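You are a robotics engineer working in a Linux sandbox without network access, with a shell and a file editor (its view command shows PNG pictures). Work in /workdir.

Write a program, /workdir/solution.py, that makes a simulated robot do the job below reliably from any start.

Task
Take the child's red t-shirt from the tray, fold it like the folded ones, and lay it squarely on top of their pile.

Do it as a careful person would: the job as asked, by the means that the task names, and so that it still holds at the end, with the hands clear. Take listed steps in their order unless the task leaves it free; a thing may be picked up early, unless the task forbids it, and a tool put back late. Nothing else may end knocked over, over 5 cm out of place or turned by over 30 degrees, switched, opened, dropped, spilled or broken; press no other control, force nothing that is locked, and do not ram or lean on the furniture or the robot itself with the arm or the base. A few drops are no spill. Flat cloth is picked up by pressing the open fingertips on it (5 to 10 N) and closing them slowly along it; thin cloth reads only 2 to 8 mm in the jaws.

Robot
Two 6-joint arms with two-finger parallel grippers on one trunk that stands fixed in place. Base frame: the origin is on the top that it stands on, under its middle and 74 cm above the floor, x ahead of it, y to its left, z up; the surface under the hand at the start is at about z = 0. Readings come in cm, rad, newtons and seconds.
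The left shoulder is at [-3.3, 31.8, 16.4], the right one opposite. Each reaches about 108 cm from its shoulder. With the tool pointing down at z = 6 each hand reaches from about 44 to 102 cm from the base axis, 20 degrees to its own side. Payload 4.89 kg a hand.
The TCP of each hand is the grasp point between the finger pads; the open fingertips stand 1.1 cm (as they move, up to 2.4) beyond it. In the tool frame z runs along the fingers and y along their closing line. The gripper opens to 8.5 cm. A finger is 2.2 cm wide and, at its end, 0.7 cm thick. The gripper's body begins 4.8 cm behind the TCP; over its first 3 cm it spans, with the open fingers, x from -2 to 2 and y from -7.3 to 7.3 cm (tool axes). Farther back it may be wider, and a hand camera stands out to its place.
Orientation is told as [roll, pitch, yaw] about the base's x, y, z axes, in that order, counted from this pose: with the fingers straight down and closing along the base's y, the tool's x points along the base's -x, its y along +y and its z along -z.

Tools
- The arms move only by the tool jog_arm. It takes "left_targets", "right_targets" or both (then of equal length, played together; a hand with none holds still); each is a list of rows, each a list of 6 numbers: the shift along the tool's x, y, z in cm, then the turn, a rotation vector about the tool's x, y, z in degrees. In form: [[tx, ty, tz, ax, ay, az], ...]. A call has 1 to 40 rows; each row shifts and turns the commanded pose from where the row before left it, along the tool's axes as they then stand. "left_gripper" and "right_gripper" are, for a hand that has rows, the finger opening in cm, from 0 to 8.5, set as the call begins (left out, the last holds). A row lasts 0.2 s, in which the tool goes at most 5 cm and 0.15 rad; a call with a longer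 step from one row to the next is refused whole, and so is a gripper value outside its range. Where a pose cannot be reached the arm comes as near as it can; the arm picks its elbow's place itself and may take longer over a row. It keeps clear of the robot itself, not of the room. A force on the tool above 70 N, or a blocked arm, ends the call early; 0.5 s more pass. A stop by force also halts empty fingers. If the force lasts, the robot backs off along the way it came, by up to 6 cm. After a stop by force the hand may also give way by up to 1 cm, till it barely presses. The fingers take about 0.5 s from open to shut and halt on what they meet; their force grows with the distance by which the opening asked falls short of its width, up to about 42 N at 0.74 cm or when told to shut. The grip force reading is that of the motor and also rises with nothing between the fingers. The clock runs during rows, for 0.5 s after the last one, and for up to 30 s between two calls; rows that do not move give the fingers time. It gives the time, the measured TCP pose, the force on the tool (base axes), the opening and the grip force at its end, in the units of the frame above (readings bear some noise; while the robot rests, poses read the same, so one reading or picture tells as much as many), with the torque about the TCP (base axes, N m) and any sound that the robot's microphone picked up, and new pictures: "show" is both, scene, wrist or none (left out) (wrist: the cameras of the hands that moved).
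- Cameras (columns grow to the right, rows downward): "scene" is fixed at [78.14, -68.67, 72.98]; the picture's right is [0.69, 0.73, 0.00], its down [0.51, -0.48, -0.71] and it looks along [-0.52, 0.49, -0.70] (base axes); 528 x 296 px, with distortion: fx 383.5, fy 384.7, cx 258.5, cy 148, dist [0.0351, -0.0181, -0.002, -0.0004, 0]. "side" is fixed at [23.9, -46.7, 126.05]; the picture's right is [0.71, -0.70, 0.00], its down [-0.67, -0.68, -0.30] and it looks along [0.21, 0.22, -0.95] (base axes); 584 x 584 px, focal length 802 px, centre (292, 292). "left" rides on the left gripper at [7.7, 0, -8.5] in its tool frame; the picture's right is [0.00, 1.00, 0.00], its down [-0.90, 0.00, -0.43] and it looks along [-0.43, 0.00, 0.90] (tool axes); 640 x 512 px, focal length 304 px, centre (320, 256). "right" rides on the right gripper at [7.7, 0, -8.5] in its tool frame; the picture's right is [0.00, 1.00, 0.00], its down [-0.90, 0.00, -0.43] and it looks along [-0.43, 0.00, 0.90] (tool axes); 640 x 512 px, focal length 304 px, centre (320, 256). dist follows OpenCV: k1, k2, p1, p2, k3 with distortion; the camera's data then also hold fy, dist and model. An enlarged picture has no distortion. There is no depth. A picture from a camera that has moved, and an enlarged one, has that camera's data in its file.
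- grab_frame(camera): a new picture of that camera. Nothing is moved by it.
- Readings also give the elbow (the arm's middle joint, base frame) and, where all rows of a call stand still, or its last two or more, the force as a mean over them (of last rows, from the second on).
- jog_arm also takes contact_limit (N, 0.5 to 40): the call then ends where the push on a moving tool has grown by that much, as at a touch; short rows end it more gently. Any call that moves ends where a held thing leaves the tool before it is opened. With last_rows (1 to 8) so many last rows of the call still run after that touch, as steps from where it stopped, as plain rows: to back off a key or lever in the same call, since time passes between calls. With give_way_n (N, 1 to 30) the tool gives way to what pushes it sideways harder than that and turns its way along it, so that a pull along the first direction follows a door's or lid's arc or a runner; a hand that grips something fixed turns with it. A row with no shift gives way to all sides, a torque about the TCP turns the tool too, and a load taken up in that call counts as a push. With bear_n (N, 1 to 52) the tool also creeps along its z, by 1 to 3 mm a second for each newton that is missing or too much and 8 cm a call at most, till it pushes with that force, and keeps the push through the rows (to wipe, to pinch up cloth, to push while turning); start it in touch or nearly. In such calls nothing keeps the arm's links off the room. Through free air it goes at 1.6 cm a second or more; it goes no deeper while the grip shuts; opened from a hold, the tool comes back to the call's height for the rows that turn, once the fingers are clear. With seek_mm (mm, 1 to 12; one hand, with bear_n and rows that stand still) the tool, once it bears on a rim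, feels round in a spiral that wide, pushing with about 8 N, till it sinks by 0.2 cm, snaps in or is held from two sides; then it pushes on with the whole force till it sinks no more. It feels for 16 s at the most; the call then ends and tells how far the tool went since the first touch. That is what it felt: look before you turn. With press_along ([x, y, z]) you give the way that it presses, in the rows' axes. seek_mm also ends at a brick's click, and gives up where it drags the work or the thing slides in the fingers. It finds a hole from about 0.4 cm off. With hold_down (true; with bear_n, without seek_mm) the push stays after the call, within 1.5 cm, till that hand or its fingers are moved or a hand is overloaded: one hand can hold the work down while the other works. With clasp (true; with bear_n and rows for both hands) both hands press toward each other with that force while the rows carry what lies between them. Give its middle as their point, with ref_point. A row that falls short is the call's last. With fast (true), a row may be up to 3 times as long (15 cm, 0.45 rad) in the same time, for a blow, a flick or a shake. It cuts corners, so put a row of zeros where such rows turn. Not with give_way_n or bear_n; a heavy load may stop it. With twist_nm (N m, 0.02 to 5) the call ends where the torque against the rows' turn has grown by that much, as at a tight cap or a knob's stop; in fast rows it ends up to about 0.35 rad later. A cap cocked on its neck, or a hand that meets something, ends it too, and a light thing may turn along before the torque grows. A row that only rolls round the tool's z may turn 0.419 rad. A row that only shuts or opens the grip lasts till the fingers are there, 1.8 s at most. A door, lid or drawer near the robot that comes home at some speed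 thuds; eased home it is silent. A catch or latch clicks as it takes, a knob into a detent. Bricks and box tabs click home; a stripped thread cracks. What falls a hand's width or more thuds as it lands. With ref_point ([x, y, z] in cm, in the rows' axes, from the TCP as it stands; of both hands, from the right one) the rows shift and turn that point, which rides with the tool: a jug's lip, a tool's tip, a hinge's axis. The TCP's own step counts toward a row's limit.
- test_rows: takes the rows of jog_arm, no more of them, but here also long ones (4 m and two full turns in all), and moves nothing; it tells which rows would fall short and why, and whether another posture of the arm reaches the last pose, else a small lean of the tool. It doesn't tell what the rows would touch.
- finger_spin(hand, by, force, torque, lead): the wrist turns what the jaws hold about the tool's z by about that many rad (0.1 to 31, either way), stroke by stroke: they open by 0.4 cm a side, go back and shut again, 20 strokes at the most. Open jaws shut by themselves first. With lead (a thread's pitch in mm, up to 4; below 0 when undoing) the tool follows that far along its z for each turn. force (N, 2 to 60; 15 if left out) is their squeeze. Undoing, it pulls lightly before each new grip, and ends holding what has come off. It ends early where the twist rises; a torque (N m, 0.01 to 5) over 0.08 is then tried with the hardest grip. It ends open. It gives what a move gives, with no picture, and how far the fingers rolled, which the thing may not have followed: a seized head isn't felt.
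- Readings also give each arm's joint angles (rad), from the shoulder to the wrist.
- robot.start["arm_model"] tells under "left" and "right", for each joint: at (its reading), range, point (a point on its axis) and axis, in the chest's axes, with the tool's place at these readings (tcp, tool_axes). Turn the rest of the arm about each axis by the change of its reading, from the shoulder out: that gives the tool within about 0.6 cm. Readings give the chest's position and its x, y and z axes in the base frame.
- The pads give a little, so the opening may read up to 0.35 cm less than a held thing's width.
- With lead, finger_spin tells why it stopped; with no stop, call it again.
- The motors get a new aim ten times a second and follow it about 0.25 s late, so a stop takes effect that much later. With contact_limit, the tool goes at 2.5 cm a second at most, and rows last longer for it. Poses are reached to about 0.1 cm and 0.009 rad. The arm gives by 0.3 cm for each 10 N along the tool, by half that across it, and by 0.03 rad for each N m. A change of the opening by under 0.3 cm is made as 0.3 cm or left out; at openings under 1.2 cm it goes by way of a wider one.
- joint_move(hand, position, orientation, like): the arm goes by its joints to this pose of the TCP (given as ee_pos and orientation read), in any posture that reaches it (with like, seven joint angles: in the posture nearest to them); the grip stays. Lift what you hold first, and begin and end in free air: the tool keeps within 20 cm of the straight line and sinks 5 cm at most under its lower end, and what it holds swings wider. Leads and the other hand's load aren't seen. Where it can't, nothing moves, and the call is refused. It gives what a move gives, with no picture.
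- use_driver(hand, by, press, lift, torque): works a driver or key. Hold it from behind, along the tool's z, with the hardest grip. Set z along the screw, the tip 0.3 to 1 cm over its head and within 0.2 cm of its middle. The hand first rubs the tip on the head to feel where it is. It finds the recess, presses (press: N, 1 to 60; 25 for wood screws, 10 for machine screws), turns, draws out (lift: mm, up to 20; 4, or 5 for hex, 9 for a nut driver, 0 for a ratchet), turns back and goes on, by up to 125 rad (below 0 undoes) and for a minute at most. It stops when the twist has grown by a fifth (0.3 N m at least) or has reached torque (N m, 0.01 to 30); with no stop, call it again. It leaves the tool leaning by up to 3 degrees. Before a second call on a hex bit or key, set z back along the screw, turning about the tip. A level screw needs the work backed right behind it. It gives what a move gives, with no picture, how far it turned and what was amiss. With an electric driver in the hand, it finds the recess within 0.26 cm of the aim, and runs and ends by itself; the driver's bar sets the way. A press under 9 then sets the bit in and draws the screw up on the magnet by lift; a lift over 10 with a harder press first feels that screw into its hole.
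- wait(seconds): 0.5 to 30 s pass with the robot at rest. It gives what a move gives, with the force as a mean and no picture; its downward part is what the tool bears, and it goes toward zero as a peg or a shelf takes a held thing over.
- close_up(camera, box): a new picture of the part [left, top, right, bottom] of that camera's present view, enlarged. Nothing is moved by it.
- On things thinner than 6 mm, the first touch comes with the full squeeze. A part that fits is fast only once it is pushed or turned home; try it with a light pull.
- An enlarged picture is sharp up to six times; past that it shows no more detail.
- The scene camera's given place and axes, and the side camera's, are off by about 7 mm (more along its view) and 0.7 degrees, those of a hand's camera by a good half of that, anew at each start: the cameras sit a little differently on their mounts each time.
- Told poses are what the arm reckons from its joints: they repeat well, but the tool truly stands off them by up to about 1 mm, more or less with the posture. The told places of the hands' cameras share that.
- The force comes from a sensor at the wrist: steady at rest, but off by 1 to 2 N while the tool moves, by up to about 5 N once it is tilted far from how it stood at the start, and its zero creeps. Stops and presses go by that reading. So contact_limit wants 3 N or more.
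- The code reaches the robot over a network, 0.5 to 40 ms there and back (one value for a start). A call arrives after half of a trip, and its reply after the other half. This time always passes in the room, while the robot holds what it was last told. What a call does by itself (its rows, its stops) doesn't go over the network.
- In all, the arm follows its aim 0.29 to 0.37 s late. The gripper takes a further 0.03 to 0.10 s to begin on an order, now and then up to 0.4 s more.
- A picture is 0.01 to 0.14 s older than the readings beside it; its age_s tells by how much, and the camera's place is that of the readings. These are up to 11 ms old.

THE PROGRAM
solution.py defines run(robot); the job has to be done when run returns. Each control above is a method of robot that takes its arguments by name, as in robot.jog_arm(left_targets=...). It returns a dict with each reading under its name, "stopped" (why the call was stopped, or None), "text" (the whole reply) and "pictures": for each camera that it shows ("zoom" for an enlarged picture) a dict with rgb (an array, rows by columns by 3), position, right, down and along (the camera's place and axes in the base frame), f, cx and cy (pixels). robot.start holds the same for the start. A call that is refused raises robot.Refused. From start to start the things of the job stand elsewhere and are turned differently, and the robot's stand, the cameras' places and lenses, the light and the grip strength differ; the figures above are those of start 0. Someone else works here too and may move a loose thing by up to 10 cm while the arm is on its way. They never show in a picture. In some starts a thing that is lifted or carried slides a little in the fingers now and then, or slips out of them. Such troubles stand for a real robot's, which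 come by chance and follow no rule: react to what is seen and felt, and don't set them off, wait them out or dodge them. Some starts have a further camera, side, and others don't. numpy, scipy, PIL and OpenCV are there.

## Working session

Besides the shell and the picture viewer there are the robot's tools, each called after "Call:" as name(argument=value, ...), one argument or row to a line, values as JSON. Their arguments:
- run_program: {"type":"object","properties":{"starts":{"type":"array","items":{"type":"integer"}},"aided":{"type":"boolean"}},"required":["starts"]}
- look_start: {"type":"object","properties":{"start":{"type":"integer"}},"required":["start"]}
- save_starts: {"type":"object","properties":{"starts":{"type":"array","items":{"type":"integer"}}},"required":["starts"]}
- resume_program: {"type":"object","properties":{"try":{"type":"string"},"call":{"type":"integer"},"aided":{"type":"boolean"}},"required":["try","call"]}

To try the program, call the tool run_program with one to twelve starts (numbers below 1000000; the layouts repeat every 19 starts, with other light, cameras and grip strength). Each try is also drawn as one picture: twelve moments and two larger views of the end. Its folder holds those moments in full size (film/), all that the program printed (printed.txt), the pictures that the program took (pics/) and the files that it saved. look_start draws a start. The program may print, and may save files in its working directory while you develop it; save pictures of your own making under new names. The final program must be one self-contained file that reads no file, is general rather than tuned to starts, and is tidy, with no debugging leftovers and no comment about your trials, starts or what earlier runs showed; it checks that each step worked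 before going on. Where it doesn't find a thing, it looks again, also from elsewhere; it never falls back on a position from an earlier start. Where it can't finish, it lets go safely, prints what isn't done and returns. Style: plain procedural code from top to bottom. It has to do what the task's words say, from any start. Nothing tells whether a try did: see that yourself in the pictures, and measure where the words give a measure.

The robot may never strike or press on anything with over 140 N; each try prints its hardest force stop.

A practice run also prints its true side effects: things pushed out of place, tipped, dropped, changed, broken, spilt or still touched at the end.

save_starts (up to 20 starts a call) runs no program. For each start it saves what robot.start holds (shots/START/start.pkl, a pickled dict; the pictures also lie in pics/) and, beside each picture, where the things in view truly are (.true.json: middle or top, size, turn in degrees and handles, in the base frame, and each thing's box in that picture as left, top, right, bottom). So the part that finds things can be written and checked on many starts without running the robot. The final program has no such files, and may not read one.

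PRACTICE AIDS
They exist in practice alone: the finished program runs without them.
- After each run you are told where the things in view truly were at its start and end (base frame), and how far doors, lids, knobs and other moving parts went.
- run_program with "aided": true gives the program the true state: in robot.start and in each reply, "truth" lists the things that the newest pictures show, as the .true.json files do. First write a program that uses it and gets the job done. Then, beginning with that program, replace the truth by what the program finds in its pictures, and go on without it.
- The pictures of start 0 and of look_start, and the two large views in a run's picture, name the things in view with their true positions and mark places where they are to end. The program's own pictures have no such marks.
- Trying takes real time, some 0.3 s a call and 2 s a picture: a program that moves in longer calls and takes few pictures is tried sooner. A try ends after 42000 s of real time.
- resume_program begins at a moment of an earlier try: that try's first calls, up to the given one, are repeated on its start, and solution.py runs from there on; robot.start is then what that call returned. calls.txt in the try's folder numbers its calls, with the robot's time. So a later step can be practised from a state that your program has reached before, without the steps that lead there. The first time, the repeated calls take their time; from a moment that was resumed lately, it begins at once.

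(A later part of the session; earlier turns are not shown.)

```bash
cd /workdir; cat dev/p4_plan.py
```

```text
# ---------------------------------------------------------------- planning

def map_reach(hand):
    """What it costs the hand, in leaning and crowding, to have its fingertips at each place and level."""
    tips = np.stack([raised(square(0, REACH_HALF, REACH_CELL), z) for z in REACH_LEVELS], 2)
    costs = np.full(tips.shape[:-1], 60.0)
    for notches, bearing in [(0, 0)] + list(itertools.product(range(1, 6), np.arange(12) * np.pi / 6)):
        axes = leaning(bearing, 0, notches * NOTCH, 0)
        lean_cost = np.where(tips[..., 2] < 5, 2 if notches < 3 else 4, 0.5) * notches ** 2
        q = joints_for(hand, tips - FINGERTIP * axes[:, 2], axes) * [1, 1, 1, 1, 1, 0]
        open_cells = np.isfinite(q).all(-1) & (lean_cost < costs)
        cost = lean_cost[open_cells] + crowding(clearance(hand, q[open_cells], PARKED))
        costs[open_cells] = np.minimum(costs[open_cells], cost)
    return costs


def reach_cost(hand, tips):
    cells = (tips - [-REACH_HALF, -REACH_HALF, REACH_LEVELS[0]]) / [REACH_CELL, REACH_CELL, np.diff(REACH_LEVELS)[0]]
    return ndimage.map_coordinates(world["reach"][hand], np.moveaxis(cells, -1, 0), order=1, mode="nearest")


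def level_line(first, second):
    """The line between two places on the table, as a capsule."""
    first, second = np.broadcast_arrays(raised(first[..., None, :2], 0), raised(second[..., None, :2], 0.01))
    return first, second, np.zeros(1)


def tangle_cost(left, right):
    """What it costs that the arms come near each other, or cross, with the hands at these places."""
    return 0.08 * np.clip(20 - gap(level_line(SHOULDER["left"], left), level_line(SHOULDER["right"], right)), 0, None) ** 2


def pair_cost(left, right):
    return reach_cost("left", left) + reach_cost("right", right) + tangle_cost(left, right)


def snag_cost(first, second, margin=8):
    """What it costs that cloth hanging between two places comes near the mast or an arm's foot."""
    feet = np.array([[0, 0, 0], *(SHOULDER[hand] * [1, 1, 0] for hand in HANDS)])
    room = gap(level_line(first, second), (feet, feet - [[9, 0, 0], [1, 0, 0], [1, 0, 0]], np.array([2, 8, 8])))
    return 0.1 * np.clip(margin - room, 0, None) ** 2 + 100 * (room < 0)


def table_depth(places):
    """How far the places are inside the part of the table that the robot and the tray leave free."""
    depths = [depth_in(world["table"], places), length(places) - 7]
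    depths += [length(places - SHOULDER[hand][:2]) - 9 for hand in HANDS]
    if world["tray"]:
        depths.append(-depth_in(world["tray"], places))
    return np.min(depths, 0)


def free_depth(places):
    """How far the places are inside the bare part of the table."""
    return np.minimum(table_depth(places), -depth_in(world["pile"], places) - BOARD_MARGIN)


def stroke_lines(kind, span, sense):
    """The ways of the two hands' fingertips through a stroke. Sense 1 has the left hand on the stroke's left."""
    corners = np.insert(STROKES[kind]["way"] + [(-1.5, 2), (0, 1)], 1, 1, axis=1)
    line = subdivide(corners, np.ceil(length(np.diff(corners, axis=0)) / 4.5))
    return np.array([line * [1, side * span / 2, 1] for side in (sense, -sense)])


def best_sites(kind, span, sense):
    """Frames in which a stroke could end, each with its cost, the best first.

    Two hands cannot carry the bundle past the mast, so the shirt had better lie on the pile's side of that.
    """
    stroke, lines = STROKES[kind], stroke_lines(kind, span, sense)
    middles = square(0, REACH_HALF, 2.0).reshape(-1, 2)
    middles = middles[free_depth(middles) > 0]
    alongs = np.tile(direction(np.radians(np.arange(0, 360, 5))), (len(middles), 1))
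    middles, cost = middles.repeat(72, 0), np.zeros(len(alongs))

    def placed(along, left, z=0.5):
        return raised(middles + along * alongs + left * leftward(alongs), z)

    if kind != "relay":
        cost += 40 * ((placed(-12, 0)[:, 0] - BASE_LINE) * (world["pile"]["middle"][0] - BASE_LINE) < 0)
    outline = subdivide(stroke["body"], np.ceil(length(np.diff(stroke["body"], axis=0)) / 4))
    inner = outline[1::3] * (1, 0.3)
    for (along, left), side in itertools.product(np.r_[outline, inner], (1, -1)):
        depth = free_depth(placed(along, side * left)[:, :2])
        cost += 0.02 * np.clip(5 - depth, 0, None) ** 2 + (4 if kind == "hem" else 1.5) * np.clip(1 - depth, 0, None) ** 2
        middles, alongs, cost = middles[cost < 60], alongs[cost < 60], cost[cost < 60]
    for left, right in np.moveaxis(lines, 1, 0)[::-3]:
        left, right = placed(*left), placed(*right)
        cost += 0.3 * (reach_cost("left", left) + reach_cost("right", right)) + 0.5 * snag_cost(left, right)
        cost += tangle_cost(left, right)
        middles, alongs, cost = middles[cost < 60], alongs[cost < 60], cost[cost < 60]
    for (along, left), side in itertools.product(stroke["sleeves"], (1, -1)):
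        cost += 0.5 * np.clip(3 - free_depth(placed(along, side * left)[:, :2]), 0, None) ** 2
    for (along, left), side in itertools.product(stroke["either"], (1, -1)):
        cost += np.minimum(*(reach_cost(hand, placed(along, side * left)) for hand in HANDS))
    for along, left in stroke["both"]:
        left, right = placed(along, sense * left), placed(along, -sense * left)
        cost += pair_cost(left, right) + sum(0.5 * np.clip(4 - free_depth(grip[:, :2]), 0, None) ** 2 for grip in (left, right))
    sites = []
    while len(sites) < stroke["choices"] and cost.size and cost.min() < 80:
        best = cost.argmin()
        sites.append((cost[best], frame(middles[best], alongs[best])))
        cost[length(middles - middles[best]) + 25 * length(alongs - alongs[best]) < 7] = np.inf
    return sites


def arcs(offsets, start, end, count):
    """The best curved ways between two places, with their costs, for hands that keep these offsets from them.

    An arm cannot sweep past the mast on the far side of it.
    """
    share = np.linspace(0, 1, count)[:, None]
    bends = square(0, 42, 7).reshape(-1, 1, 2)
    ways = (1 - share) * start[:2] + share * end[:2] + 2 * share * (1 - share) * bends
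    ways = raised(ways, np.interp(np.arange(count), [0, min(7, count - 1)], [start[2], end[2]]))
    costs = sum(0.4 * reach_cost(hand, ways + offset).sum(1) for hand, offset in offsets.items())
    costs += 0.002 * length(bends[:, 0]) ** 2
    for hand in offsets:
        beyond = np.where(MIRROR[hand] * ways[..., 1] > 0, ways[..., 0] - BASE_LINE, -10)
        costs += 100 * ((beyond.max(1) > 0) & (beyond.min(1) < -25))
    best = np.argsort(costs)[:20]
    return ways[best], costs[best]


def carry_route(starts, ends, span):
    """The ways of both hands that carry the shirt between them, and their cost."""
    count = max(int(length(ends - starts).max() / 3.8) + 3, 8)
    (left, left_cost), (right, right_cost) = (arcs({hand: 0}, *way, count) for hand, *way in zip(HANDS, starts, ends))
    left, right = np.broadcast_arrays(left[:, None], right)
    costs = snag_cost(left, right) + 0.3 * tangle_cost(left, right) + np.clip(length(left - right) - span, 0, None) ** 2
    costs = costs.sum(-1) + left_cost[:, None] + right_cost
    best = np.unravel_index(costs.argmin(), costs.shape)
    return np.array([left[best], right[best]]), costs[best] + 0.1 * count


def postures(hand, tips, closings, aheads, stiffness):
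    """The joint angles and their costs for every orientation of the tool at every place of a path.

    The orientations are a grid: jaws this way round or that, and notches of leaning across and along
    the closing line and of twist. Each place has a stiffness against each of the three kinds of notch.
    """
    flip, side, ahead, twist = np.meshgrid([1, -1], np.arange(-5, 6), np.arange(-5, 6), np.arange(-6, 7), indexing="ij")
    for tip, closing, wanted, stiff in zip(tips, closings, aheads, stiffness):
        axes = leaning(closing + (flip < 0) * np.pi, side * NOTCH, flip * wanted + ahead * NOTCH, twist * NOTCH)
        q = joints_for(hand, tip - FINGERTIP * axes[..., 2], axes)
        cost = stiff[0] * side ** 2.0 + stiff[1] * ahead ** 2 + stiff[2] * twist ** 2
        usable = (cost < 30) & (np.abs(q[..., 5]) < 2.6) & np.isfinite(q).all(-1)
        cost[usable] += crowding(clearance(hand, q[usable]))
        yield q, np.where(usable & (cost < 100), cost, np.inf)


def cheapest_way(hand, grid, other_way):
    """The cheapest sequence of postures in which the orientation changes by a notch at most, and its cost.

    The shoulder cannot turn through straight behind, so all postures keep to one side of that.
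    """
    totals, toll = [], 0.3
    pan_side = np.sign(np.nansum([q[..., 0].flat[cost.argmin()] for q, cost in grid]))
    for (q, cost), other_q in zip(grid, other_way):
        before = totals[-1] if totals else np.zeros(cost.shape)
        for axis in (1, 2, 3):
            before = np.minimum(before, ndimage.minimum_filter1d(before, 3, axis, mode="nearest") + toll)
        total = np.where(pan_side * q[..., 0] > -2.4, before + cost, np.inf)
        usable = np.isfinite(total)
        if not usable.any():
            return np.inf, None
        if other_q is not None:
            arm = pick(links(hand, q[usable]), slice(2, None))
            total[usable] += crowding(gap(arm, links(OTHER[hand], other_q)) - world["keep_off"])
        totals.append(total)
    cells = np.moveaxis(np.indices(totals[0].shape), 0, -1)
    tolls, way = 0, []
    for total, (q, _) in zip(totals[::-1], grid[::-1]):
        cell = np.unravel_index((total + tolls).argmin(), total.shape)
        way.insert(0, q[cell])
        steps = np.abs(cells - cell)
        tolls = np.where((steps.max(-1) > 1) | (steps[..., 0] > 0), np.inf, toll * steps.sum(-1))
    return totals[-1].min(), np.array(way)


def plan(paths):
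    """The cost and the joint angles for the hands along their paths; None if there are none. An idle arm is parked."""
    grids = {hand: list(postures(hand, *path)) for hand, path in paths.items()}
    ways = {hand: itertools.repeat(None if hand in paths else PARKED) for hand in HANDS}
    costs = {}
    for hand in list(paths) * len(paths):
        costs[hand], ways[hand] = cheapest_way(hand, grids[hand], ways[OTHER[hand]])
        if ways[hand] is None:
            return np.inf, None
    for hand in paths:
        other_way = ways[OTHER[hand]] if OTHER[hand] in paths else PARKED
        if clearance(hand, ways[hand], other_way).min() < 0 or np.abs(np.diff(ways[hand], axis=0)).max() > 1.2:
            return np.inf, None
    return sum(costs.values()), {hand: ways[hand] for hand in paths}


def stiffness_along(count, air, end):
    """Stiff at the pinch, where both fingertips must touch, and as given in the air and at the end."""
    stiffness = np.tile(np.array(air, float), (count, 1))
    stiffness[:PINCH + 2] = [0.3, 0.5, 0.3]
    stiffness[PINCH - 1:PINCH + 1] = [3.5, 99, 4]
    stiffness[-3:] = end
    return stiffness


def plan_stroke(kind, tips, pinch=True):
    """The cost and the joint angles for both hands along the ways of their fingertips, which may begin with a pinch."""
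    count = tips.shape[1]
    closings = np.unwrap(heading(tips[0] - tips[1])) + (0 if kind == "hem" else np.pi / 2)
    stiffness = stiffness_along(count + (0 if pinch else PINCH + 2), [0.08, 0.08, 0.02], [0.4, 0.4, 0.6 if kind == "hem" else 0.03])
    return plan({hand: (way, closings, np.zeros(count), stiffness[-count:]) for hand, way in zip(HANDS, tips)})


def sites_for(kind, sense):
    """The sites at which the arms can make a kind of stroke, with their costs, the best first.

    They are worked out once. The cost includes the site's outlook: roughly what the rest of the job costs from there.
    """
    if (kind, sense) not in world["sites"]:
        lines, sites = stroke_lines(kind, STROKES[kind]["span"], sense), []
        for cost, site in best_sites(kind, STROKES[kind]["span"], sense):
            if kind != "relay":
                cost += 0.2 * plan_stroke(kind, raised(from_frame(site, lines[..., :2]), lines[..., 2]), False)[0]
            if cost < DEAD_END:
                site["outlook"] = folding_cost(site) if kind == "hem" else outlook(hem_options(site)) if kind == "sleeves" else 0
                sites.append((cost + site["outlook"], site))
        world["sites"][kind, sense] = sorted(sites, key=lambda site: site[0])
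    return world["sites"][kind, sense]


def outlook(options):
    return min([DEAD_END] + [option[0] for option in options])


def pass_options(kind, grips, span, side=0, count=None):
    """The ways of both hands' fingertips from the grips through a stroke, with cost and site, the best first.

    The first grip is to end on the stroke's left (side 1), on its right (-1) or on either (0).
    So many of the best sites are tried.
    """
    heights = APPROACH + (4.5, 9, 13.5)
    lifts = np.array([raised(np.tile(grip, (len(heights), 1)), heights) for grip in grips])
    options = []
    for sense, order in [(sense, order) for sense in (1, -1) for order in (1, -1) if side in (0, sense * order)]:
        starts, lines = lifts[::order], stroke_lines(kind, span, sense)
        pinch_cost = tangle_cost(*starts[:, 0]) + sum(reach_cost(*task)[PINCH] for task in zip(HANDS, starts))
        for cost, site in sites_for(kind, sense)[:count] if pinch_cost < 60 else ():
            strokes = raised(from_frame(site, lines[..., :2]), lines[..., 2])
            route, route_cost = carry_route(starts[:, -1], strokes[:, 0], span)
            if pinch_cost + route_cost < 80:
                tips = np.concatenate([starts, route[:, 1:-1], strokes], 1)
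                options.append((cost + pinch_cost + route_cost, tips, dict(site, kind=kind, side=sense * order, order=order)))
    return sorted(options, key=lambda option: option[0])


def hem_options(site):
    """The options for the pass by the hem, once the shirt has been laid down at this site by its sleeves."""
    (along, left), = STROKES["sleeves"]["both"]
    return pass_options("hem", from_frame(site, [(along, -left), (along, left)]), STROKES["hem"]["span"], 1, 5)


def relay_options(grips, span, side):
    """The options for a relay, the best first. Their sites hold the options for the pass that is to follow."""
    options = []
    for cost, tips, site in pass_options("relay", grips, span):
        onward = pass_options("sleeves", tips[::site["order"], -1, :2], span, side, 3)
        options.append((cost + outlook(onward), tips, dict(site, outlook=outlook(onward), onward=onward)))
    return sorted(options, key=lambda option: option[0])


def best_pass(options, look_ahead=True):
    """The cost, the joint angles and the site of the option that the arms can best follow and go on from."""
    best = np.inf, None, None
    for rough_cost, tips, site in options[:40]:
        if best[0] < rough_cost + 5:
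            break
        cost, ways = plan_stroke(site["kind"], tips)
        print("   option" if look_ahead else "      option", round(rough_cost, 1), site["kind"], site["side"] * site["order"], site["middle"], round(np.degrees(heading(site["along"]))), "dp", round(cost, 1))  # DEV
        cost = rough_cost + 0.5 * cost if cost < 200 else np.inf
        if look_ahead and site["kind"] != "hem" and cost < best[0]:
            onward = site["onward"] if site["kind"] == "relay" else hem_options(site)
            cost += min(best_pass(onward[:4], False)[0], DEAD_END) - site["outlook"]
        best = min(best, (cost, ways, site), key=lambda choice: choice[0])
    return best if np.isfinite(best[0]) else (np.inf, None, None)


def plan_pass(kind, grips, span, side):
    """Joint angles for both hands to pinch the grips, carry the shirt and lay it down, and the site.

    Where the mast stands between the shirt and all good sites, the plan is for a relay instead: the
    shirt is put down where the hands can take hold of it by its sleeves anew and go on.
    """
    cost, ways, site = best_pass(pass_options(kind, grips, span, side))
    if cost > DEAD_END / 2 and kind == "sleeves":
        relay = best_pass(relay_options(grips, span, side))
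        cost, ways, site = relay if relay[0] < min(cost - 40, DEAD_END) or ways is None else (cost, ways, site)
    if ways is None:
        raise Setback("the hands have no way to spread the shirt from where it lies")
    print("   planned", round(cost, 1))  # DEV
    return ways, site


def plan_course(courses, half):
    """The cost and the joint angles for the best of these courses of the fingertips.

    Both hands go this far to the course's sides, or else one keeps to it, by preference one that is out.
    """
    teams = [dict(zip(HANDS, (side, -side))) for side in (half, -half)] if half else [{hand: 0} for hand in HANDS]
    choices = [(np.inf, None)]
    for team, course in itertools.product(teams, courses):
        tips, closings, *rest = course(team)
        across = raised(leftward(direction(closings)), 0)
        paths = {hand: (tips + offset * across, closings, *rest) for hand, offset in team.items()}
        crossed = half and tangle_cost(paths["left"][0], paths["right"][0]).max() > 30
        if not crossed and all(reach_cost(hand, path[0]).max() < 55 for hand, path in paths.items()):
            cost, ways = plan(paths)
            choices.append((cost + 3 * sum(np.allclose(joints(hand), PARKED, atol=0.05) for hand in team), ways))
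    return min(choices, key=lambda choice: choice[0])


def plan_fold(grip, goal, end_height, half=0):
    """Joint angles to pinch the grip and take it over to the goal in an arch, with the fingers trailing."""
    reach = length(goal - grip)
    angles = np.linspace(0, np.pi, max(8, int(reach / 3)))[1:]
    shares = (1 - np.cos(angles)) / 2
    arch = raised(grip + shares[:, None] * (goal - grip), 0.3 + (end_height - 0.3) * shares + 0.41 * reach * np.sin(angles))
    tips = np.concatenate([raised(np.tile(grip, (PINCH + 1, 1)), APPROACH), arch])
    aheads = np.r_[np.zeros(PINCH + 1), -0.6 * angles / np.pi]
    course = tips, np.full(len(tips), heading(goal - grip)), aheads, stiffness_along(len(tips), [0.6, 0.2, 1.5], [1, 0.5, 3])
    return plan_course([lambda hands: course], half)


def moved(box, local):
    return frame(from_frame(box, local), box["along"], box["size"])


def plan_carry(bundle, pile):
    """Joint angles for both hands to peel the bundle up by its fold, turn it and lay it on the pile, collar first."""
    source, target = moved(bundle, (bundle["size"][0] / 2 - CARRY_INSET, 0)), moved(pile, (bundle["size"][0] / 2 - CARRY_LEAD, 0))
    heights = np.linspace(0.8 + PILE_HEIGHT * (depth_in(pile, source["middle"]) > -3), LAY[0, 1], 9)
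    peel = raised(from_frame(source, np.outer(np.minimum(0.7 * (heights - heights[0]), 12), (-1, 0))), heights)
    lift = np.r_[peel[0] + np.outer(APPROACH, UP), peel[1:]]
    lay = raised(from_frame(target, LAY * (1, 0)), LAY[:, 1])
    first = heading(source["along"])
    shortest = angle_between(source, target)

    def course(team, turn):
        count = int(max(length(lay[0] - lift[-1]) / 3.8, abs(turn) / 0.2)) + 3
        turns = first + turn * np.linspace(0, 1, count)
        ways, costs = arcs({hand: side * raised(leftward(direction(turns)), 0) for hand, side in team.items()}, lift[-1], lay[0], count)
        route = ways[(costs + snag_cost(ways, ways, 16).sum(1)).argmin()]
        tips = np.concatenate([lift, route[1:-1], lay])
        closings = np.r_[np.full(len(lift), first), turns[1:-1], np.full(len(lay), first + turn)]
        stiffness = stiffness_along(len(tips), [0.3, 0.15, 0.4], [1, 0.3, 3])
        return tips, closings, np.zeros(len(tips)), stiffness

    turns = [turn for turn in (shortest, shortest - np.copysign(2 * np.pi, shortest)) if abs(turn) < 4]
    return plan_course([functools.partial(course, turn=turn) for turn in turns], bundle["size"][1] / 2 - 1.8)


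def swung(pile, shifts, turns, share, local):
    """Where a place on the pile is after this share of a slide, which is a steady turn about a fixed point."""
    reach = share * np.sinc(share * turns / (2 * np.pi)) / np.sinc(turns / (2 * np.pi))
    middles = pile["middle"] @ (1, 1j) + shifts @ (1, 1j) * reach * np.exp(0.5j * turns * (share - 1))
    places = middles + complex(*local) * np.exp(1j * (heading(pile["along"]) + turns * share))
    return np.stack([places.real, places.imag], -1)


def trailed(board, corner, path):
    """The frames that the board goes through as this corner is dragged along a path; the far corner trails."""
    frames = [board]
    for place in path[1:]:
        along = direction(heading(place - from_frame(frames[-1], -corner)) - heading(corner))
        frames.append(frame(place - corner @ [along, leftward(along)], along, BOARD))
    return frames


def misfit(first, second):
    """About how far apart the same points of two boards are."""
    return np.hypot(length(first["middle"] - second["middle"]), 14 * angle_between(first, second))


def board_room(places, bundle):
    """How far the places are from the table's edge, the robot and the tray, and from the bundle if that is there."""
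    return np.minimum(table_depth(places), -depth_in(bundle, places) - 3 if bundle else np.inf)


def plan_drag(board, goal, bundle, misses):
    """Joint angles for a hand to drag a corner of the board toward the goal, the board's frames on the way, and the corner.

    The shut fingers lean outward, clear of the shirts, and press with their lower edge. Corners at
    which they have missed before are less welcome. Gives None if no stroke brings the board nearer.
    """
    shift, turn = goal["middle"] - board["middle"], angle_between(board, goal)
    shares = np.linspace(0, 1, int(length(shift) / 3 + abs(turn) / 0.16) + 3)
    flip, lean, bearing, lag = (grid.reshape(-1, 1) for grid in np.meshgrid(
        [1, -1], np.arange(2, 5) * NOTCH, np.arange(-5, 6) * NOTCH, [0, 0.5, 1]))
    best = 0.4, None
    for corner in RIM[np.abs(RIM).min(1) > 0.49] * (BOARD - 2 * BOARD_INSET):
        path = swung(board, shift, turn, shares, corner)
        frames = trailed(board, corner, path)
        rooms = np.array([board_room(from_frame(each, RIM * BOARD), bundle) for each in frames])
        gains = misfit(board, goal) - np.array([misfit(each, goal) for each in frames])
        gains[np.cumsum((rooms < np.minimum(rooms[0], 0) - 1).any(1)) > 0] = 0
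        gains *= 0.5 ** sum(length(miss - path[0]) < 5 for miss in misses)
        turns = np.unwrap([angle_between(board, each) for each in frames])
        aside = bearing - lag * turns
        axes = leaning(heading(corner @ board["axes"]) + turns + aside + flip * np.pi / 2, flip * lean, 0, 0)
        tcp = raised(path, BOARD_HEIGHT) - FINGERTIP * axes[..., 2] + flip[..., None] * FINGER_WIDTH / 2 * axes[..., 0]
        tcp = np.concatenate([tcp[:, :1] + UP - np.outer((15, 10, 5, 0), (1, 1, 1)) * axes[:, :1, :, 2], tcp], 1)
        axes = np.concatenate([axes[:, :1].repeat(PINCH, 1), axes], 1)
        for hand in HANDS:
            q = joints_for(hand, tcp, axes)
            room = np.where(np.abs(np.diff(q, axis=1, prepend=q[:, :1])).max(-1) < 0.5, clearance(hand, q, PARKED), -1)
            room = np.minimum.accumulate(room, 1)[:, PINCH:]
            doubts = 0.03 * crowding(room) + 0.3 * lag * np.abs(turns) + 0.1 * (lean - 0.7) ** 2
            doubts += 0.06 * np.maximum.accumulate(aside ** 2, 1) + 9 * np.cumsum(np.abs(aside) > 1.6, 1)
            scores = gains * np.clip(1 - doubts, 0, 1) * (room > 0.8)
            option, end = np.unravel_index(scores.argmax(), scores.shape)
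            if scores.max() > best[0]:
                best = scores.max(), ({hand: q[option, :PINCH + end + 1]}, frames[:end + 1], path[0])
                note = hand, corner, "lean %d bearing %d lag %.1f flip %d share %.2f room %.1f" % (np.degrees(lean[option, 0]), np.degrees(bearing[option, 0]), lag[option, 0], flip[option, 0], shares[end], room[option, end])  # DEV
    print("      drag", *(note if best[1] else ()))  # DEV
    return best[1]


def board_sites(bundle, pile):
    """Frames to which the pile can be slid on its board so that both hands reach it, with their costs, the best first."""
    turns = np.radians(np.arange(-130, 131, 10))
    shifts = square(0, 48, 2.0).reshape(-1, 2).repeat(len(turns), 0)
    turns = np.resize(turns, len(shifts))
    cost = 0.2 * length(shifts) + 6 * np.abs(turns)
    corners = raised(from_frame(bundle, [[(9, 7.5)], [(9, -7.5)]]), 0.5)
    side = 7.5 if pair_cost(*corners) < pair_cost(*corners[::-1]) else -7.5
    for along, z in LAY[[1, 4, -1]]:
        cost += pair_cost(*(raised(swung(pile, shifts, turns, 1, (along + 9, left)), z) for left in (side, -side)))
    for local in RIM * (pile["size"] + 2 * BOARD_MARGIN):
        shifts, turns, cost = shifts[cost < 90], turns[cost < 90], cost[cost < 90]
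        room = board_room(swung(pile, shifts, turns, np.linspace(0, 1, 9)[:, None], local), bundle)
        cost[(room < np.minimum(room[0], 0) - 0.5).any(0)] = np.inf
    sites = []
    while len(sites) < 4 and cost.size and cost.min() < 90:
        best = cost.argmin()
        along = direction(heading(pile["along"]) + turns[best])
        sites.append((cost[best], frame(pile["middle"] + shifts[best], along, pile["size"])))
        cost[length(shifts - shifts[best]) + 20 * np.abs(turns - turns[best]) < 7] = np.inf
    return sites


def plan_delivery(bundle, pile):
    """The cost of getting the bundle onto the pile, and the frame in which the pile must stand for that."""
    best = plan_carry(bundle, pile)[0], pile
    for rough_cost, goal in board_sites(bundle, pile) if best[0] > 70 else ():
        if rough_cost + 25 < best[0]:
            cost = rough_cost + plan_carry(bundle, goal)[0]
            best = min(best, (cost, goal), key=lambda choice: choice[0])
    return best


def folding_cost(site):
    """What the folds and the carry to the pile cost over the usual, if the shirt's hem is laid down at this site."""
    moves = [[(v, side * u), (v, side * (18 - u))] for v, u in ((-30, 20), (-1, 15)) for side in (1, -1)]
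    costs = [plan_fold(*from_frame(site, move), 1.5)[0] for move in moves]
    costs.append(plan_fold(*from_frame(site, [(-39, 0), (2, 0)]), 2.4, 7.5)[0] - 10)
    costs.append(plan_delivery(frame(from_frame(site, (-7, 0)), -site["along"], FOLDED), world["pile"])[0] - 10)
    print("      folding", np.round(costs, 1))  # DEV
    return sum(0.3 * cost + 0.008 * cost ** 2 for cost in np.clip(costs, 0, 180))
```

```bash
cd /workdir; cat dev/t/t6.py; cat dev/p5_steps.py
```

```text
import os
from t7 import *
SH=np.array([(2.4,16),(-25.5,16),(-25,20),(-31,22),(-37.5,15),(-41.6,6)]); SH=np.r_[SH,(SH*[1,-1])[::-1]]
SL=np.array([(1,23),(-10,16),(-30,15)]); SL=np.r_[SL,(SL*[1,-1])[::-1]]
def site(r): s=r[1]; return f"{s['kind']} {s['side']*s['order']} {s['middle']} {np.degrees(S.heading(s['along'])):.0f}"
def draw(lay,sites):
    im=np.full((330,330,3),255,'u1'); c=S.world['table']['middle']*[1,.4]
    px=lambda P:(165-2.1*(np.array(P)-c)[...,::-1]).astype('i4')
    box=lambda b,m=0:S.from_frame(b,np.array([(1,1),(1,-1),(-1,-1),(-1,1)])*(b['size']/2+m))
    for P,col in[(box(S.world['table']),(0,0,0)),(box(S.world['tray']),(128,128,128)),(box(S.world['pile']),(0,180,220)),(box(S.world['pile'],2.6),(0,180,220))]+sites: cv2.polylines(im,[px(P)],True,col,1,cv2.LINE_AA)
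    for p,r in(((6,42),7.6),((6,-42),7.6),((0,0),5.4)): cv2.circle(im,tuple(map(int,px(p))),int(r*2.1),(0,0,0))
    cv2.imwrite(f'/tmp/site{lay:02}.png',label(im,lay))
for lay in map(int,sys.argv[1:]):
    if not os.path.exists(f'/workdir/shots/{lay}/start.pkl'): print('no',lay); continue
    m=setup(lay); t0=time.time(); P=[]
    t=truth(lay)['wash tray']; F=S.frame(t['centre'][:2],S.direction(np.radians(t['yaw']-97)))
    r,x=q(S.plan_pass,'sleeves',S.from_frame(F,[(-6,8),(6.6,-6.9)]),42,1); o=[lay,r and site(r),x.split('planned')[-1]]
    if r and r[1]['kind']=='relay': r,x=q(S.plan_pass,'sleeves',S.from_frame(r[1],[(0,21),(0,-21)])[::r[1]['side']],42,1); o+=[r and site(r),x.split('planned')[-1]]
    if r:
        P+=[(S.from_frame(r[1],SL),(255,128,0))]
        t1=time.time(); r,x=q(S.plan_pass,'hem',S.from_frame(r[1],[(-24.5,-13.5),(-24.5,13.5)]),28,1); o+=[r and site(r),r and q(S.folding_cost,r[1])[1][14:],x.split('planned')[-1],round(time.time()-t0)]
    if r:
        P+=[(S.from_frame(r[1],SH),(0,0,255))]; B=S.frame(S.from_frame(r[1],(-7,0)),-r[1]['along'],S.FOLDED); c,G=S.plan_delivery(B,S.world['pile'])
        o+=['direct %.0f'%S.plan_carry(B,S.world['pile'])[0],'goal (%.0f,%.0f) %.0f carry %.0f'%(*G['middle'],np.degrees(S.heading(G['along'])),S.plan_carry(B,G)[0])]
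        P+=[(S.from_frame(G,np.array([(1,1),(1,-1),(-1,-1),(-1,1)])*S.BOARD/2),(0,160,0))]
    print(*[str(k)[:60] for k in o],sep=' | ',flush=True); draw(lay,P)


# ---------------------------------------------------------------- letting go, and getting over a setback

def haul(paths, step):
    """Move hands that hold cloth, and note their trail. An arm that is held up at one place goes on to the next."""
    for tries_left in (3, 2, 1, 0):
        try:
            follow(paths, step)
        except Setback:
            if world["reading"]["stopped"] or not tries_left:
                raise
        finally:
            offsets = sum(length(np.array([tcp for tcp, _ in path]) - pose(hand)[0]) for hand, path in paths.items())
            done = offsets.argmin() + 1
            for hand, path in paths.items():
                world["trail"].setdefault(hand, []).extend(path[:done])
        paths = {hand: path[done:] for hand, path in paths.items()}
        if not any(paths.values()):
            return


def let_go(hands, grip):
    """Open the jaws this far and draw the hands back from the cloth, aside where they need the room."""
    stay(hands, 1, grip)
    drifts, goals, ways = raised(square(0, 6, 2.0).reshape(-1, 2), 0), {}, {}
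    for hand in HANDS:
        tcp, axes = pose(hand)
        goals[hand] = tcp + (drifts + (3 * UP - 8 * axes[:, 2]) * (tcp[2] < 25) if hand in hands else np.zeros((1, 3)))
        ways[hand] = joints_for(hand, tcp + np.linspace(0.25, 1, 4)[:, None, None] * (goals[hand] - tcp), axes)
    left, right = np.broadcast_arrays(ways["left"][:, :, None], ways["right"][:, None])
    costs = (crowding(clearance("left", left, right)) + crowding(clearance("right", right, left))).sum(0)
    costs += 0.5 * np.add.outer(*(length(drifts[:len(goals[hand])]) ** 2 for hand in HANDS))
    best = dict(zip(HANDS, np.unravel_index(costs.argmin(), costs.shape)))
    world.update(trail={}, keep_off=KEEP_OFF)
    follow({hand: [(goals[hand][best[hand]], pose(hand)[1])] for hand in hands}, 3)


def put_back():
    """Take whatever the hands hold back the way that it came, and let go of it there."""
    if world["trail"]:
        with contextlib.suppress(Setback, world["robot"].Refused):
            haul({hand: [(tcp + UP, axes) for tcp, axes in path[::-1]] for hand, path in world["trail"].items()}, 3)
    with contextlib.suppress(Setback, world["robot"].Refused):
        let_go(HANDS, 4)


@contextlib.contextmanager
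def second_chance():
    """After a setback within this, the job goes on with empty hands. An arm that was held up keeps wider in its next try."""
    try:
        yield
    except (Setback, world["robot"].Refused) as setback:
        world["setbacks"] += 1
        if world["setbacks"] > MOST_SETBACKS:
            raise
        print(f"Trying again, because {setback}.")
        put_back()
        world["keep_off"] += 0.7 * ("did not get" in str(setback))


# ---------------------------------------------------------------- seeing where things are

def look(places, avoid=()):
    """Take a picture of these places, but not from those to avoid."""
    while True:
        with second_chance():
            hand, goals = viewpoint(places, avoid)
            travel(goals)
            return take_picture(hand)


def survey():
    """Look round for the table, first ahead and then behind. Gives the places of the shirt and the pile."""
    views = [look(disc(np.array([42, -32]), 34))]
    for middle in np.array([(42, 32), (-36, 36), (-30, -10), (-36, -45), (70, 0)]):
        views.append(look(disc(middle, 34)))
        world["table"] = find_table(views)
        red, yellow = find_patch(views, "red", 2), find_patch(views, "yellow", PILE_HEIGHT)
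        if yellow is None and "pile" in world:
            yellow = world["pile"]["middle"]
        if red is not None and yellow is not None and (len(views) > 3 or min(red[0], yellow[0]) > 10):
            return red, yellow
    raise Setback("the shirt or the pile is not to be found")


def see_pile(seed):
    """Note where the pile is now."""
    eyes = []
    for _ in range(3):
        view = look(disc(seed, 20), eyes)
        pile = find_pile(view)
        print("   pile", pile and (pile["middle"].round(1), pile["size"], round(np.degrees(heading(pile["along"])), 1)))  # DEV
        if pile and np.abs(pile["size"] - FOLDED).max() < 2:
            world["pile"] = pile
            return
        eyes.append(view["eye"])
        seed = find_patch([view], "yellow", PILE_HEIGHT)
        seed = survey()[1] if seed is None else seed
    raise Setback("the pile is not to be seen as a whole")


def see_board(guesses):
    """Note where the pile's board is now. It should lie about one of these frames."""
    eyes = []
    for likely in guesses * 2:
        view = look(disc(likely["middle"], 21), eyes)
        fit, board = max((find_board(view, guess) for guess in guesses), key=lambda found: found[0])
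        if fit > 0.42:
            world["board"] = board
            return
        eyes.append(view["eye"])
    raise Setback("the pile's board is not to be seen")


def see_shirt(places, z=0.5):
    """The shirt, which should lie about these places. It is looked at from elsewhere till all of it shows."""
    eyes, best = [], None
    for _ in range(5):
        view = look(places, eyes)
        shirt = find_shirt(view, z)
        if shirt is None:
            places = disc(survey()[0], 25)
            continue
        if best is None or shirt["clear"].mean() > best["clear"].mean():
            best = dict(shirt, view=view)
        if best["clear"].mean() > 0.98 - 0.05 * len(eyes):
            return best
        eyes.append(view["eye"])
        places = surroundings(shirt, 4)
    raise Setback("the shirt is not to be seen as a whole")


def surroundings(shirt, margin):
    """Some places round the shirt, and its middle."""
    ring = [extreme(shirt["outline"], out) + margin * out for out in direction(np.arange(20) * np.pi / 10)]
    return np.array(ring + [shirt["cells"].mean(0)])


def unmoved(hand, shirt, place):
    """Whether the hand's camera shows the shirt's outline round this place as it was."""
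    now = find_shirt(take_picture(hand), shirt["z"])
    near = now and now["outline"][now["clear"] & (length(now["outline"] - place) < 12)]
    if near is None or len(near) < 20:
        return False
    print("   hover", hand, len(near), np.percentile(cKDTree(shirt["outline"]).query(near)[0], [25, 50, 75]).round(1))  # DEV
    return np.median(cKDTree(shirt["outline"]).query(near)[0]) < 1.3


# ---------------------------------------------------------------- handling cloth

def opening(hand):
    return world["reading"][hand + "_opening"]


def holding(hands):
    return all(opening(hand) > 0.05 for hand in hands)


def clear_grip(grip, inward):
    """The grip, moved inward on the cloth till the fingers keep off the tray's rim, the board and the table's edge."""
    places = grip + np.arange(0, 5.1, 0.5)[:, None] * unit(inward)
    room = np.maximum(free_depth(places), depth_in(world["tray"], places) - 1 if world["tray"] else -np.inf)
    return places[np.minimum(room, 3).argmax()]


def pinch(ways, shirt, grip):
    """Bring the hands down at the start of their ways and pinch up the cloth.

    If the shirt seems to have moved meanwhile, it has to be looked at anew; that look is then trusted.
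    """
    travel({hand: ways[hand][0] if hand in ways else PARKED for hand in HANDS})
    moved_away = not any(unmoved(hand, shirt, tool_pose(hand, way[PINCH])[0][:2]) for hand, way in ways.items())
    world["doubt"] = moved_away and not world["doubt"]
    if world["doubt"]:
        raise Setback("the shirt is not where it was")
    follow(poses(ways, slice(1, PINCH)), 4.2, grip)
    for hand, path in poses(ways, slice(PINCH, PINCH + 1)).items():
        follow({hand: path}, contact_limit=5)
    stay(ways, 2, bear_n=6)
    stay(ways, 1, 0, bear_n=6)
    print("   pinch", [(hand, opening(hand), np.round(pose(hand)[0], 1).tolist(), round(np.degrees(np.arccos(min(1, -pose(hand)[1][2, 2]))))) for hand in ways])  # DEV
    if not holding(ways):
        raise Setback("the pinch missed the cloth")
    world["trail"] = {hand: [pose(hand)] for hand in ways}


def haul_apart(ways, step):
    """Haul the shirt with both hands, which part by degrees and no farther than the cloth between them lets them."""
    (left, left_axes), (right, right_axes) = (tool_pose(hand, ways[hand][PINCH + 1:]) for hand in HANDS)
    apart = left - right + FINGERTIP * (left_axes - right_axes)[..., 2]
    allowed, first = length(apart[0]), 0
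    while first < len(apart):
        pull = np.subtract(world["reading"]["right_force"], world["reading"]["left_force"]) / 2
        taut = first > 0 and dot(pull, unit(apart[first - 1])) > 9
        print("   apart", round(allowed, 1), dot(pull, unit(apart[first - 1])).round(1))  # DEV
        allowed += -2.5 if taut else 3.5
        wider = np.flatnonzero(length(apart[first:]) > allowed)
        part = slice(first, len(apart) if taut or not wider.size else first + wider[0] + 1)
        excess = unit(apart) * np.clip(length(apart) - allowed, 0, None)[:, None] / 2
        haul({"left": list(zip(left - excess, left_axes))[part],
              "right": list(zip(right + excess, right_axes))[part]}, step)
        first = part.stop


# ---------------------------------------------------------------- spreading and folding

def make_pass(shirt, kind, grips, side):
    """Take the shirt up by two places and lay it down in a stroke. Gives it anew, and the site if it got there."""
    if world["tray"] is None or depth_in(world["tray"], shirt["cells"].mean(0)) < 5:
        grips = np.array([clear_grip(grip, shirt["cells"].mean(0) - grip) for grip in grips])
    span = length(grips[0] - grips[1]) + 1 if kind == "hem" else STROKES[kind]["span"]
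    ways, site = plan_pass(kind, grips, span, side)
    print("pass", kind, side, grips.round(1).tolist(), site["kind"], site["side"] * site["order"], site["middle"], round(np.degrees(heading(site["along"]))))  # DEV
    laid = False
    with second_chance():
        pinch(ways, shirt, 4)
        haul_apart(ways, 4.6)
        laid = True
        let_go(HANDS, 3)
    if not laid:
        return see_shirt(surroundings(shirt, 6), shirt["z"]), None
    covered = np.array(STROKES[site["kind"]]["body"] + STROKES[site["kind"]]["sleeves"] + [(0, span / 2 + 2)])
    return see_shirt(from_frame(site, np.r_[covered, covered * (1, -1)])), site


def spread_shirt(shirt):
    """Lay the shirt flat on its face. Gives the shirt and the frame of its body.

    Hanging by its sleeves shakes it out and settles which face is up; a stroke by the hem then smooths it.
    """
    last, side, hem_passes = {"kind": None}, 1, 0
    for _ in range(12):
        body = find_body(shirt) if last["kind"] in ("hem", None) else None
        flat = body and lies_flat(shirt, body, 0.5 * max(hem_passes - 1, 0))
        if flat and not shows_front(shirt, body):
            return shirt, centred(shirt, body)
        if flat or body and hem_passes >= 3:
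            outline = to_frame(body, shirt["outline"])
            kind, side = "sleeves", -1 if flat else 1
            grips = from_frame(body, [side_grip(outline, -1, "sleeve"), side_grip(outline, 1, "sleeve")])
        elif last["kind"] == "relay":
            kind, grips = "sleeves", far_ends(shirt, last["side"] * leftward(last["along"]))
        elif last["kind"] == "sleeves":
            kind, side, grips = "hem", 1, hem_corners(shirt, -last["along"])
        elif body or last["kind"] == "hem" and hem_passes < 3:
            kind, side, grips = "hem", 1, hem_corners(shirt, (body or last)["along"])
        else:
            kind, side = "sleeves", 1
            grips = np.array(sorted(far_ends(shirt), key=lambda end: length(end - SHOULDER["left"][:2])))
        shirt, site = make_pass(shirt, kind, grips, side)
        if site:
            last, hem_passes = site, hem_passes + 1 if kind == "hem" else 0
    raise Setback("the shirt would not lie flat")


def fold(shirt, grip, goal, end_height, allowance):
    """Pinch the shirt at the grip and lay that place on the goal.

    A thick pinch has used up cloth, so the way is shortened by the allowance for each cm in the jaws.
    """
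    cost, ways = plan_fold(grip, goal, end_height)
    if ways is None:
        raise Setback("neither hand has a way for the next fold")
    print("fold", grip.round(1), goal.round(1), list(ways), round(cost, 1))  # DEV
    pinch(ways, shirt, 4)
    (hand, path), = poses(ways, slice(PINCH + 1, None)).items()
    extra = raised(allowance * (0.28 - min(opening(hand), 0.5)) * unit(goal - grip), 0)
    haul({hand: [(tcp + share * extra, axes) for (tcp, axes), share in zip(path, np.linspace(0, 1, len(path)))]}, 3)
    let_go(ways, 2.5)


def fold_sides(shirt, body):
    """Fold each side in, its sleeve first, to the width of the pile. Gives the shirt and the frame of its body.

    The second side makes up for half of what the first one is off. The shoulders widen again in the carry.
    """
    half = world["pile"]["size"][1] / 2
    flat = to_frame(body, shirt["outline"])
    for side, part in itertools.product((1, -1), ("sleeve", "hem")):
        v, u = to_frame(body, shirt["outline"]).T
        near, wanted = (v > 30, half - 0.4) if part == "hem" else (v < 18, half - 1.1)
        lack = np.clip(wanted - np.percentile(u[near & (u > half / 2)], 60), -2, 1) if side < 0 else 0
        crease = half - 0.35 + lack / 2
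        v, u = side_grip(flat, side, part)
        goal = v - 1.5 * (part == "hem"), 2 * side * crease - u
        for _ in range(4):
            outline = to_frame(body, shirt["outline"])
            end, target = from_frame(body, [side_grip(outline, side, part), goal])
            grip = clear_grip(end, target - end)
            with second_chance():
                fold(shirt, grip, target + end - grip, *((1.2, 0) if part == "hem" else (1.8, 13)))
            shirt = see_shirt(surroundings(shirt, 2))
            body = track(body, outline[side * outline[:, 1] < 3], shirt["outline"])
            v, u = to_frame(body, shirt["outline"]).T
            print("   sides", side, part, round(crease, 1), widths(body, shirt))  # DEV
            if (side * u[v > 30 if part == "hem" else v < 18]).max() < half + 2.5:
                break
        else:
            raise Setback(f"a {part} would not stay folded in")
    return shirt, body


def fold_collar_over(shirt, along):
    """Take both shoulders of the shirt, whose hem lies this way, over to the hem. Gives the shirt and its box."""
    for _ in range(4):
        strip = turned(shirt_box(shirt), along)
        v, u = to_frame(strip, shirt["outline"]).T
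        top = u[v < v.min() + 5]
        middle, half = (top.min() + top.max()) / 2, np.ptp(top) / 2 - 1.5
        grip = max(v[np.abs(u - middle - side * half) < 0.6].min() for side in (1, -1)) + 1.2
        crease = v.min() + world["pile"]["size"][0] + 0.2
        cost, ways = plan_fold(*from_frame(strip, [(grip, middle), (2 * crease - grip, 0)]), 2.4, half)
        if ways is None:
            raise Setback("the hands have no way to fold the collar over")
        print("   collar", round(half, 1), round(cost, 1))  # DEV
        with second_chance():
            pinch(ways, shirt, 4.5)
            haul(poses(ways, slice(PINCH + 1, None)), 3)
            let_go(HANDS, 4)
        shirt = see_shirt(surroundings(shirt, 2), 1.2)
        if np.ptp(shirt["outline"] @ along) < FOLDED[0] + 8:
            return shirt, bundle_box(shirt, -along)
    raise Setback("the collar would not stay folded over")


# ---------------------------------------------------------------- onto the pile

def drag(ways):
    """Press the shut fingers on the board and, if they have met it, take them along their way."""
    (hand, path), = poses(ways).items()
    travel({hand: ways[hand][0], OTHER[hand]: PARKED})
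    follow({hand: path[1:PINCH]}, 4, 0)
    (tcp, axes), stroke = path[PINCH], path[PINCH + 1:]
    press = {"bear_n": BOARD_PRESS, "press_along": (-axes[2]).tolist()}
    follow({hand: [(tcp - 0.6 * UP, axes)]}, contact_limit=4)
    stay([hand], 2, **press)
    rise = pose(hand)[0][2] - tcp[2]
    print("   press", hand, (pose(hand)[0] - tcp).round(2), world["reading"][hand + "_force"])  # DEV
    if abs(rise) < 0.5:
        follow({hand: [(tcp + rise * UP, axes) for tcp, axes in stroke]}, 2, **press)
        print("   slid", (pose(hand)[0] - stroke[-1][0]).round(2), world["reading"][hand + "_force"])  # DEV
    let_go([hand], 0)


def slide_board(goal, bundle=None):
    """Drag the pile's board toward the goal, stroke by stroke, keeping it off the bundle."""
    misses = []
    for _ in range(12):
        board = world["board"]
        print("   slide", (goal["middle"] - board["middle"]).round(1), np.degrees(angle_between(board, goal)).round(1))  # DEV
        stroke = misfit(board, goal) > 2.2 and plan_drag(board, goal, bundle, misses)
        if not stroke:
            return
        ways, frames, place = stroke
        with second_chance():
            drag(ways)
        see_board([frames[-1], frames[len(frames) // 2], board])
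        print("      expected", frames[-1]["middle"].round(1), np.degrees(heading(frames[-1]["along"])).round(1))  # DEV
        if misfit(world["board"], board) < 0.3 * misfit(frames[-1], board):
            misses.append(place)


def put_on_pile(shirt, box):
    """Take the bundle up by the corners of its fold and lay it on the pile, till its edges match the pile's."""
    for _ in range(4):
        pile = world["pile"]
        cost, ways = plan_carry(box, pile)
        if ways is None:
            raise Setback("the hands have no way to the pile")
        print("carry", round(cost, 1), box["size"].round(1))  # DEV
        with second_chance():
            pinch(ways, shirt, 5)
            haul(poses(ways, slice(PINCH + 1, None)), 2.5)
            box, world["trail"] = pile, {}
            follow({hand: [(pose(hand)[0] + raised(2 * pile["along"], 0), pose(hand)[1])] for hand in HANDS}, 1.2, grip=5)
            let_go(HANDS, 5)
        shirt = see_shirt(disc(box["middle"], 20), 1.2 + PILE_HEIGHT * (depth_in(pile, box["middle"]) > 0))
        if box is pile and find_patch([shirt["view"]], "yellow", PILE_HEIGHT) is not None:
            see_board([pile])
            world["pile"] = dict(world["board"], size=pile["size"])
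        box = bundle_box(shirt, box["along"])
        local = to_frame(world["pile"], shirt["outline"])
        print("   result", widths(world["pile"], shirt))  # DEV
        excess = np.array([-local.min(0), local.max(0)]) - pile["size"] / 2
        if np.abs([*excess, excess.sum(0)]).max() < TOLERANCE:
            return
        if misfit(box, world["pile"]) < 1.5:
            raise Setback("it lies on the pile, but is not of the others' size")
    raise Setback("it would not stay square with the others")


def deliver(shirt, box):
    """Get the bundle onto the pile. If the pile's board has to come out for that, it goes back in any case."""
    see_pile(world["pile"]["middle"])
    goal = plan_delivery(box, world["pile"])[1]
    if goal is world["pile"]:
        put_on_pile(shirt, box)
        return
    see_board([world["pile"]])
    home = world["board"]
    try:
        slide_board(goal, box)
        see_pile(world["board"]["middle"])
        put_on_pile(shirt, box)
    finally:
        if world["trail"]:
            put_back()
        slide_board(home)
    if misfit(world["board"], home) > 4.5:
        raise Setback("the pile's board would not slide back to its place")


# ---------------------------------------------------------------- the job

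def run(robot):
    dev_start(robot)  # DEV
    world.update(robot=robot, reading=robot.start, offsets=dict.fromkeys(HANDS, np.zeros(3)),
                 keep_off=KEEP_OFF, setbacks=0, doubt=False, trail={}, sites={})
    world["reach"] = {hand: map_reach(hand) for hand in HANDS}
    undone = ["spreading the shirt", "folding it", "laying it on the pile"]
    try:
        for hand in HANDS:
            with second_chance():
                calibrate(hand)
        red, yellow = survey()
        see_pile(yellow)
        shirt = see_shirt(disc(red, 20), 1.0)
        world["tray"] = find_tray(shirt["view"], shirt["cells"].mean(0))
        shirt, body = spread_shirt(shirt)
        undone.pop(0)
        shirt, body = fold_sides(shirt, body)
        shirt, box = fold_collar_over(shirt, body["along"])
        undone.pop(0)
        deliver(shirt, box)
    except (Setback, robot.Refused, ValueError, IndexError) as setback:
        import traceback; print(traceback.format_exc())  # DEV
        put_back()
        print(f"Not done: {', '.join(undone)}; {setback}.")
```

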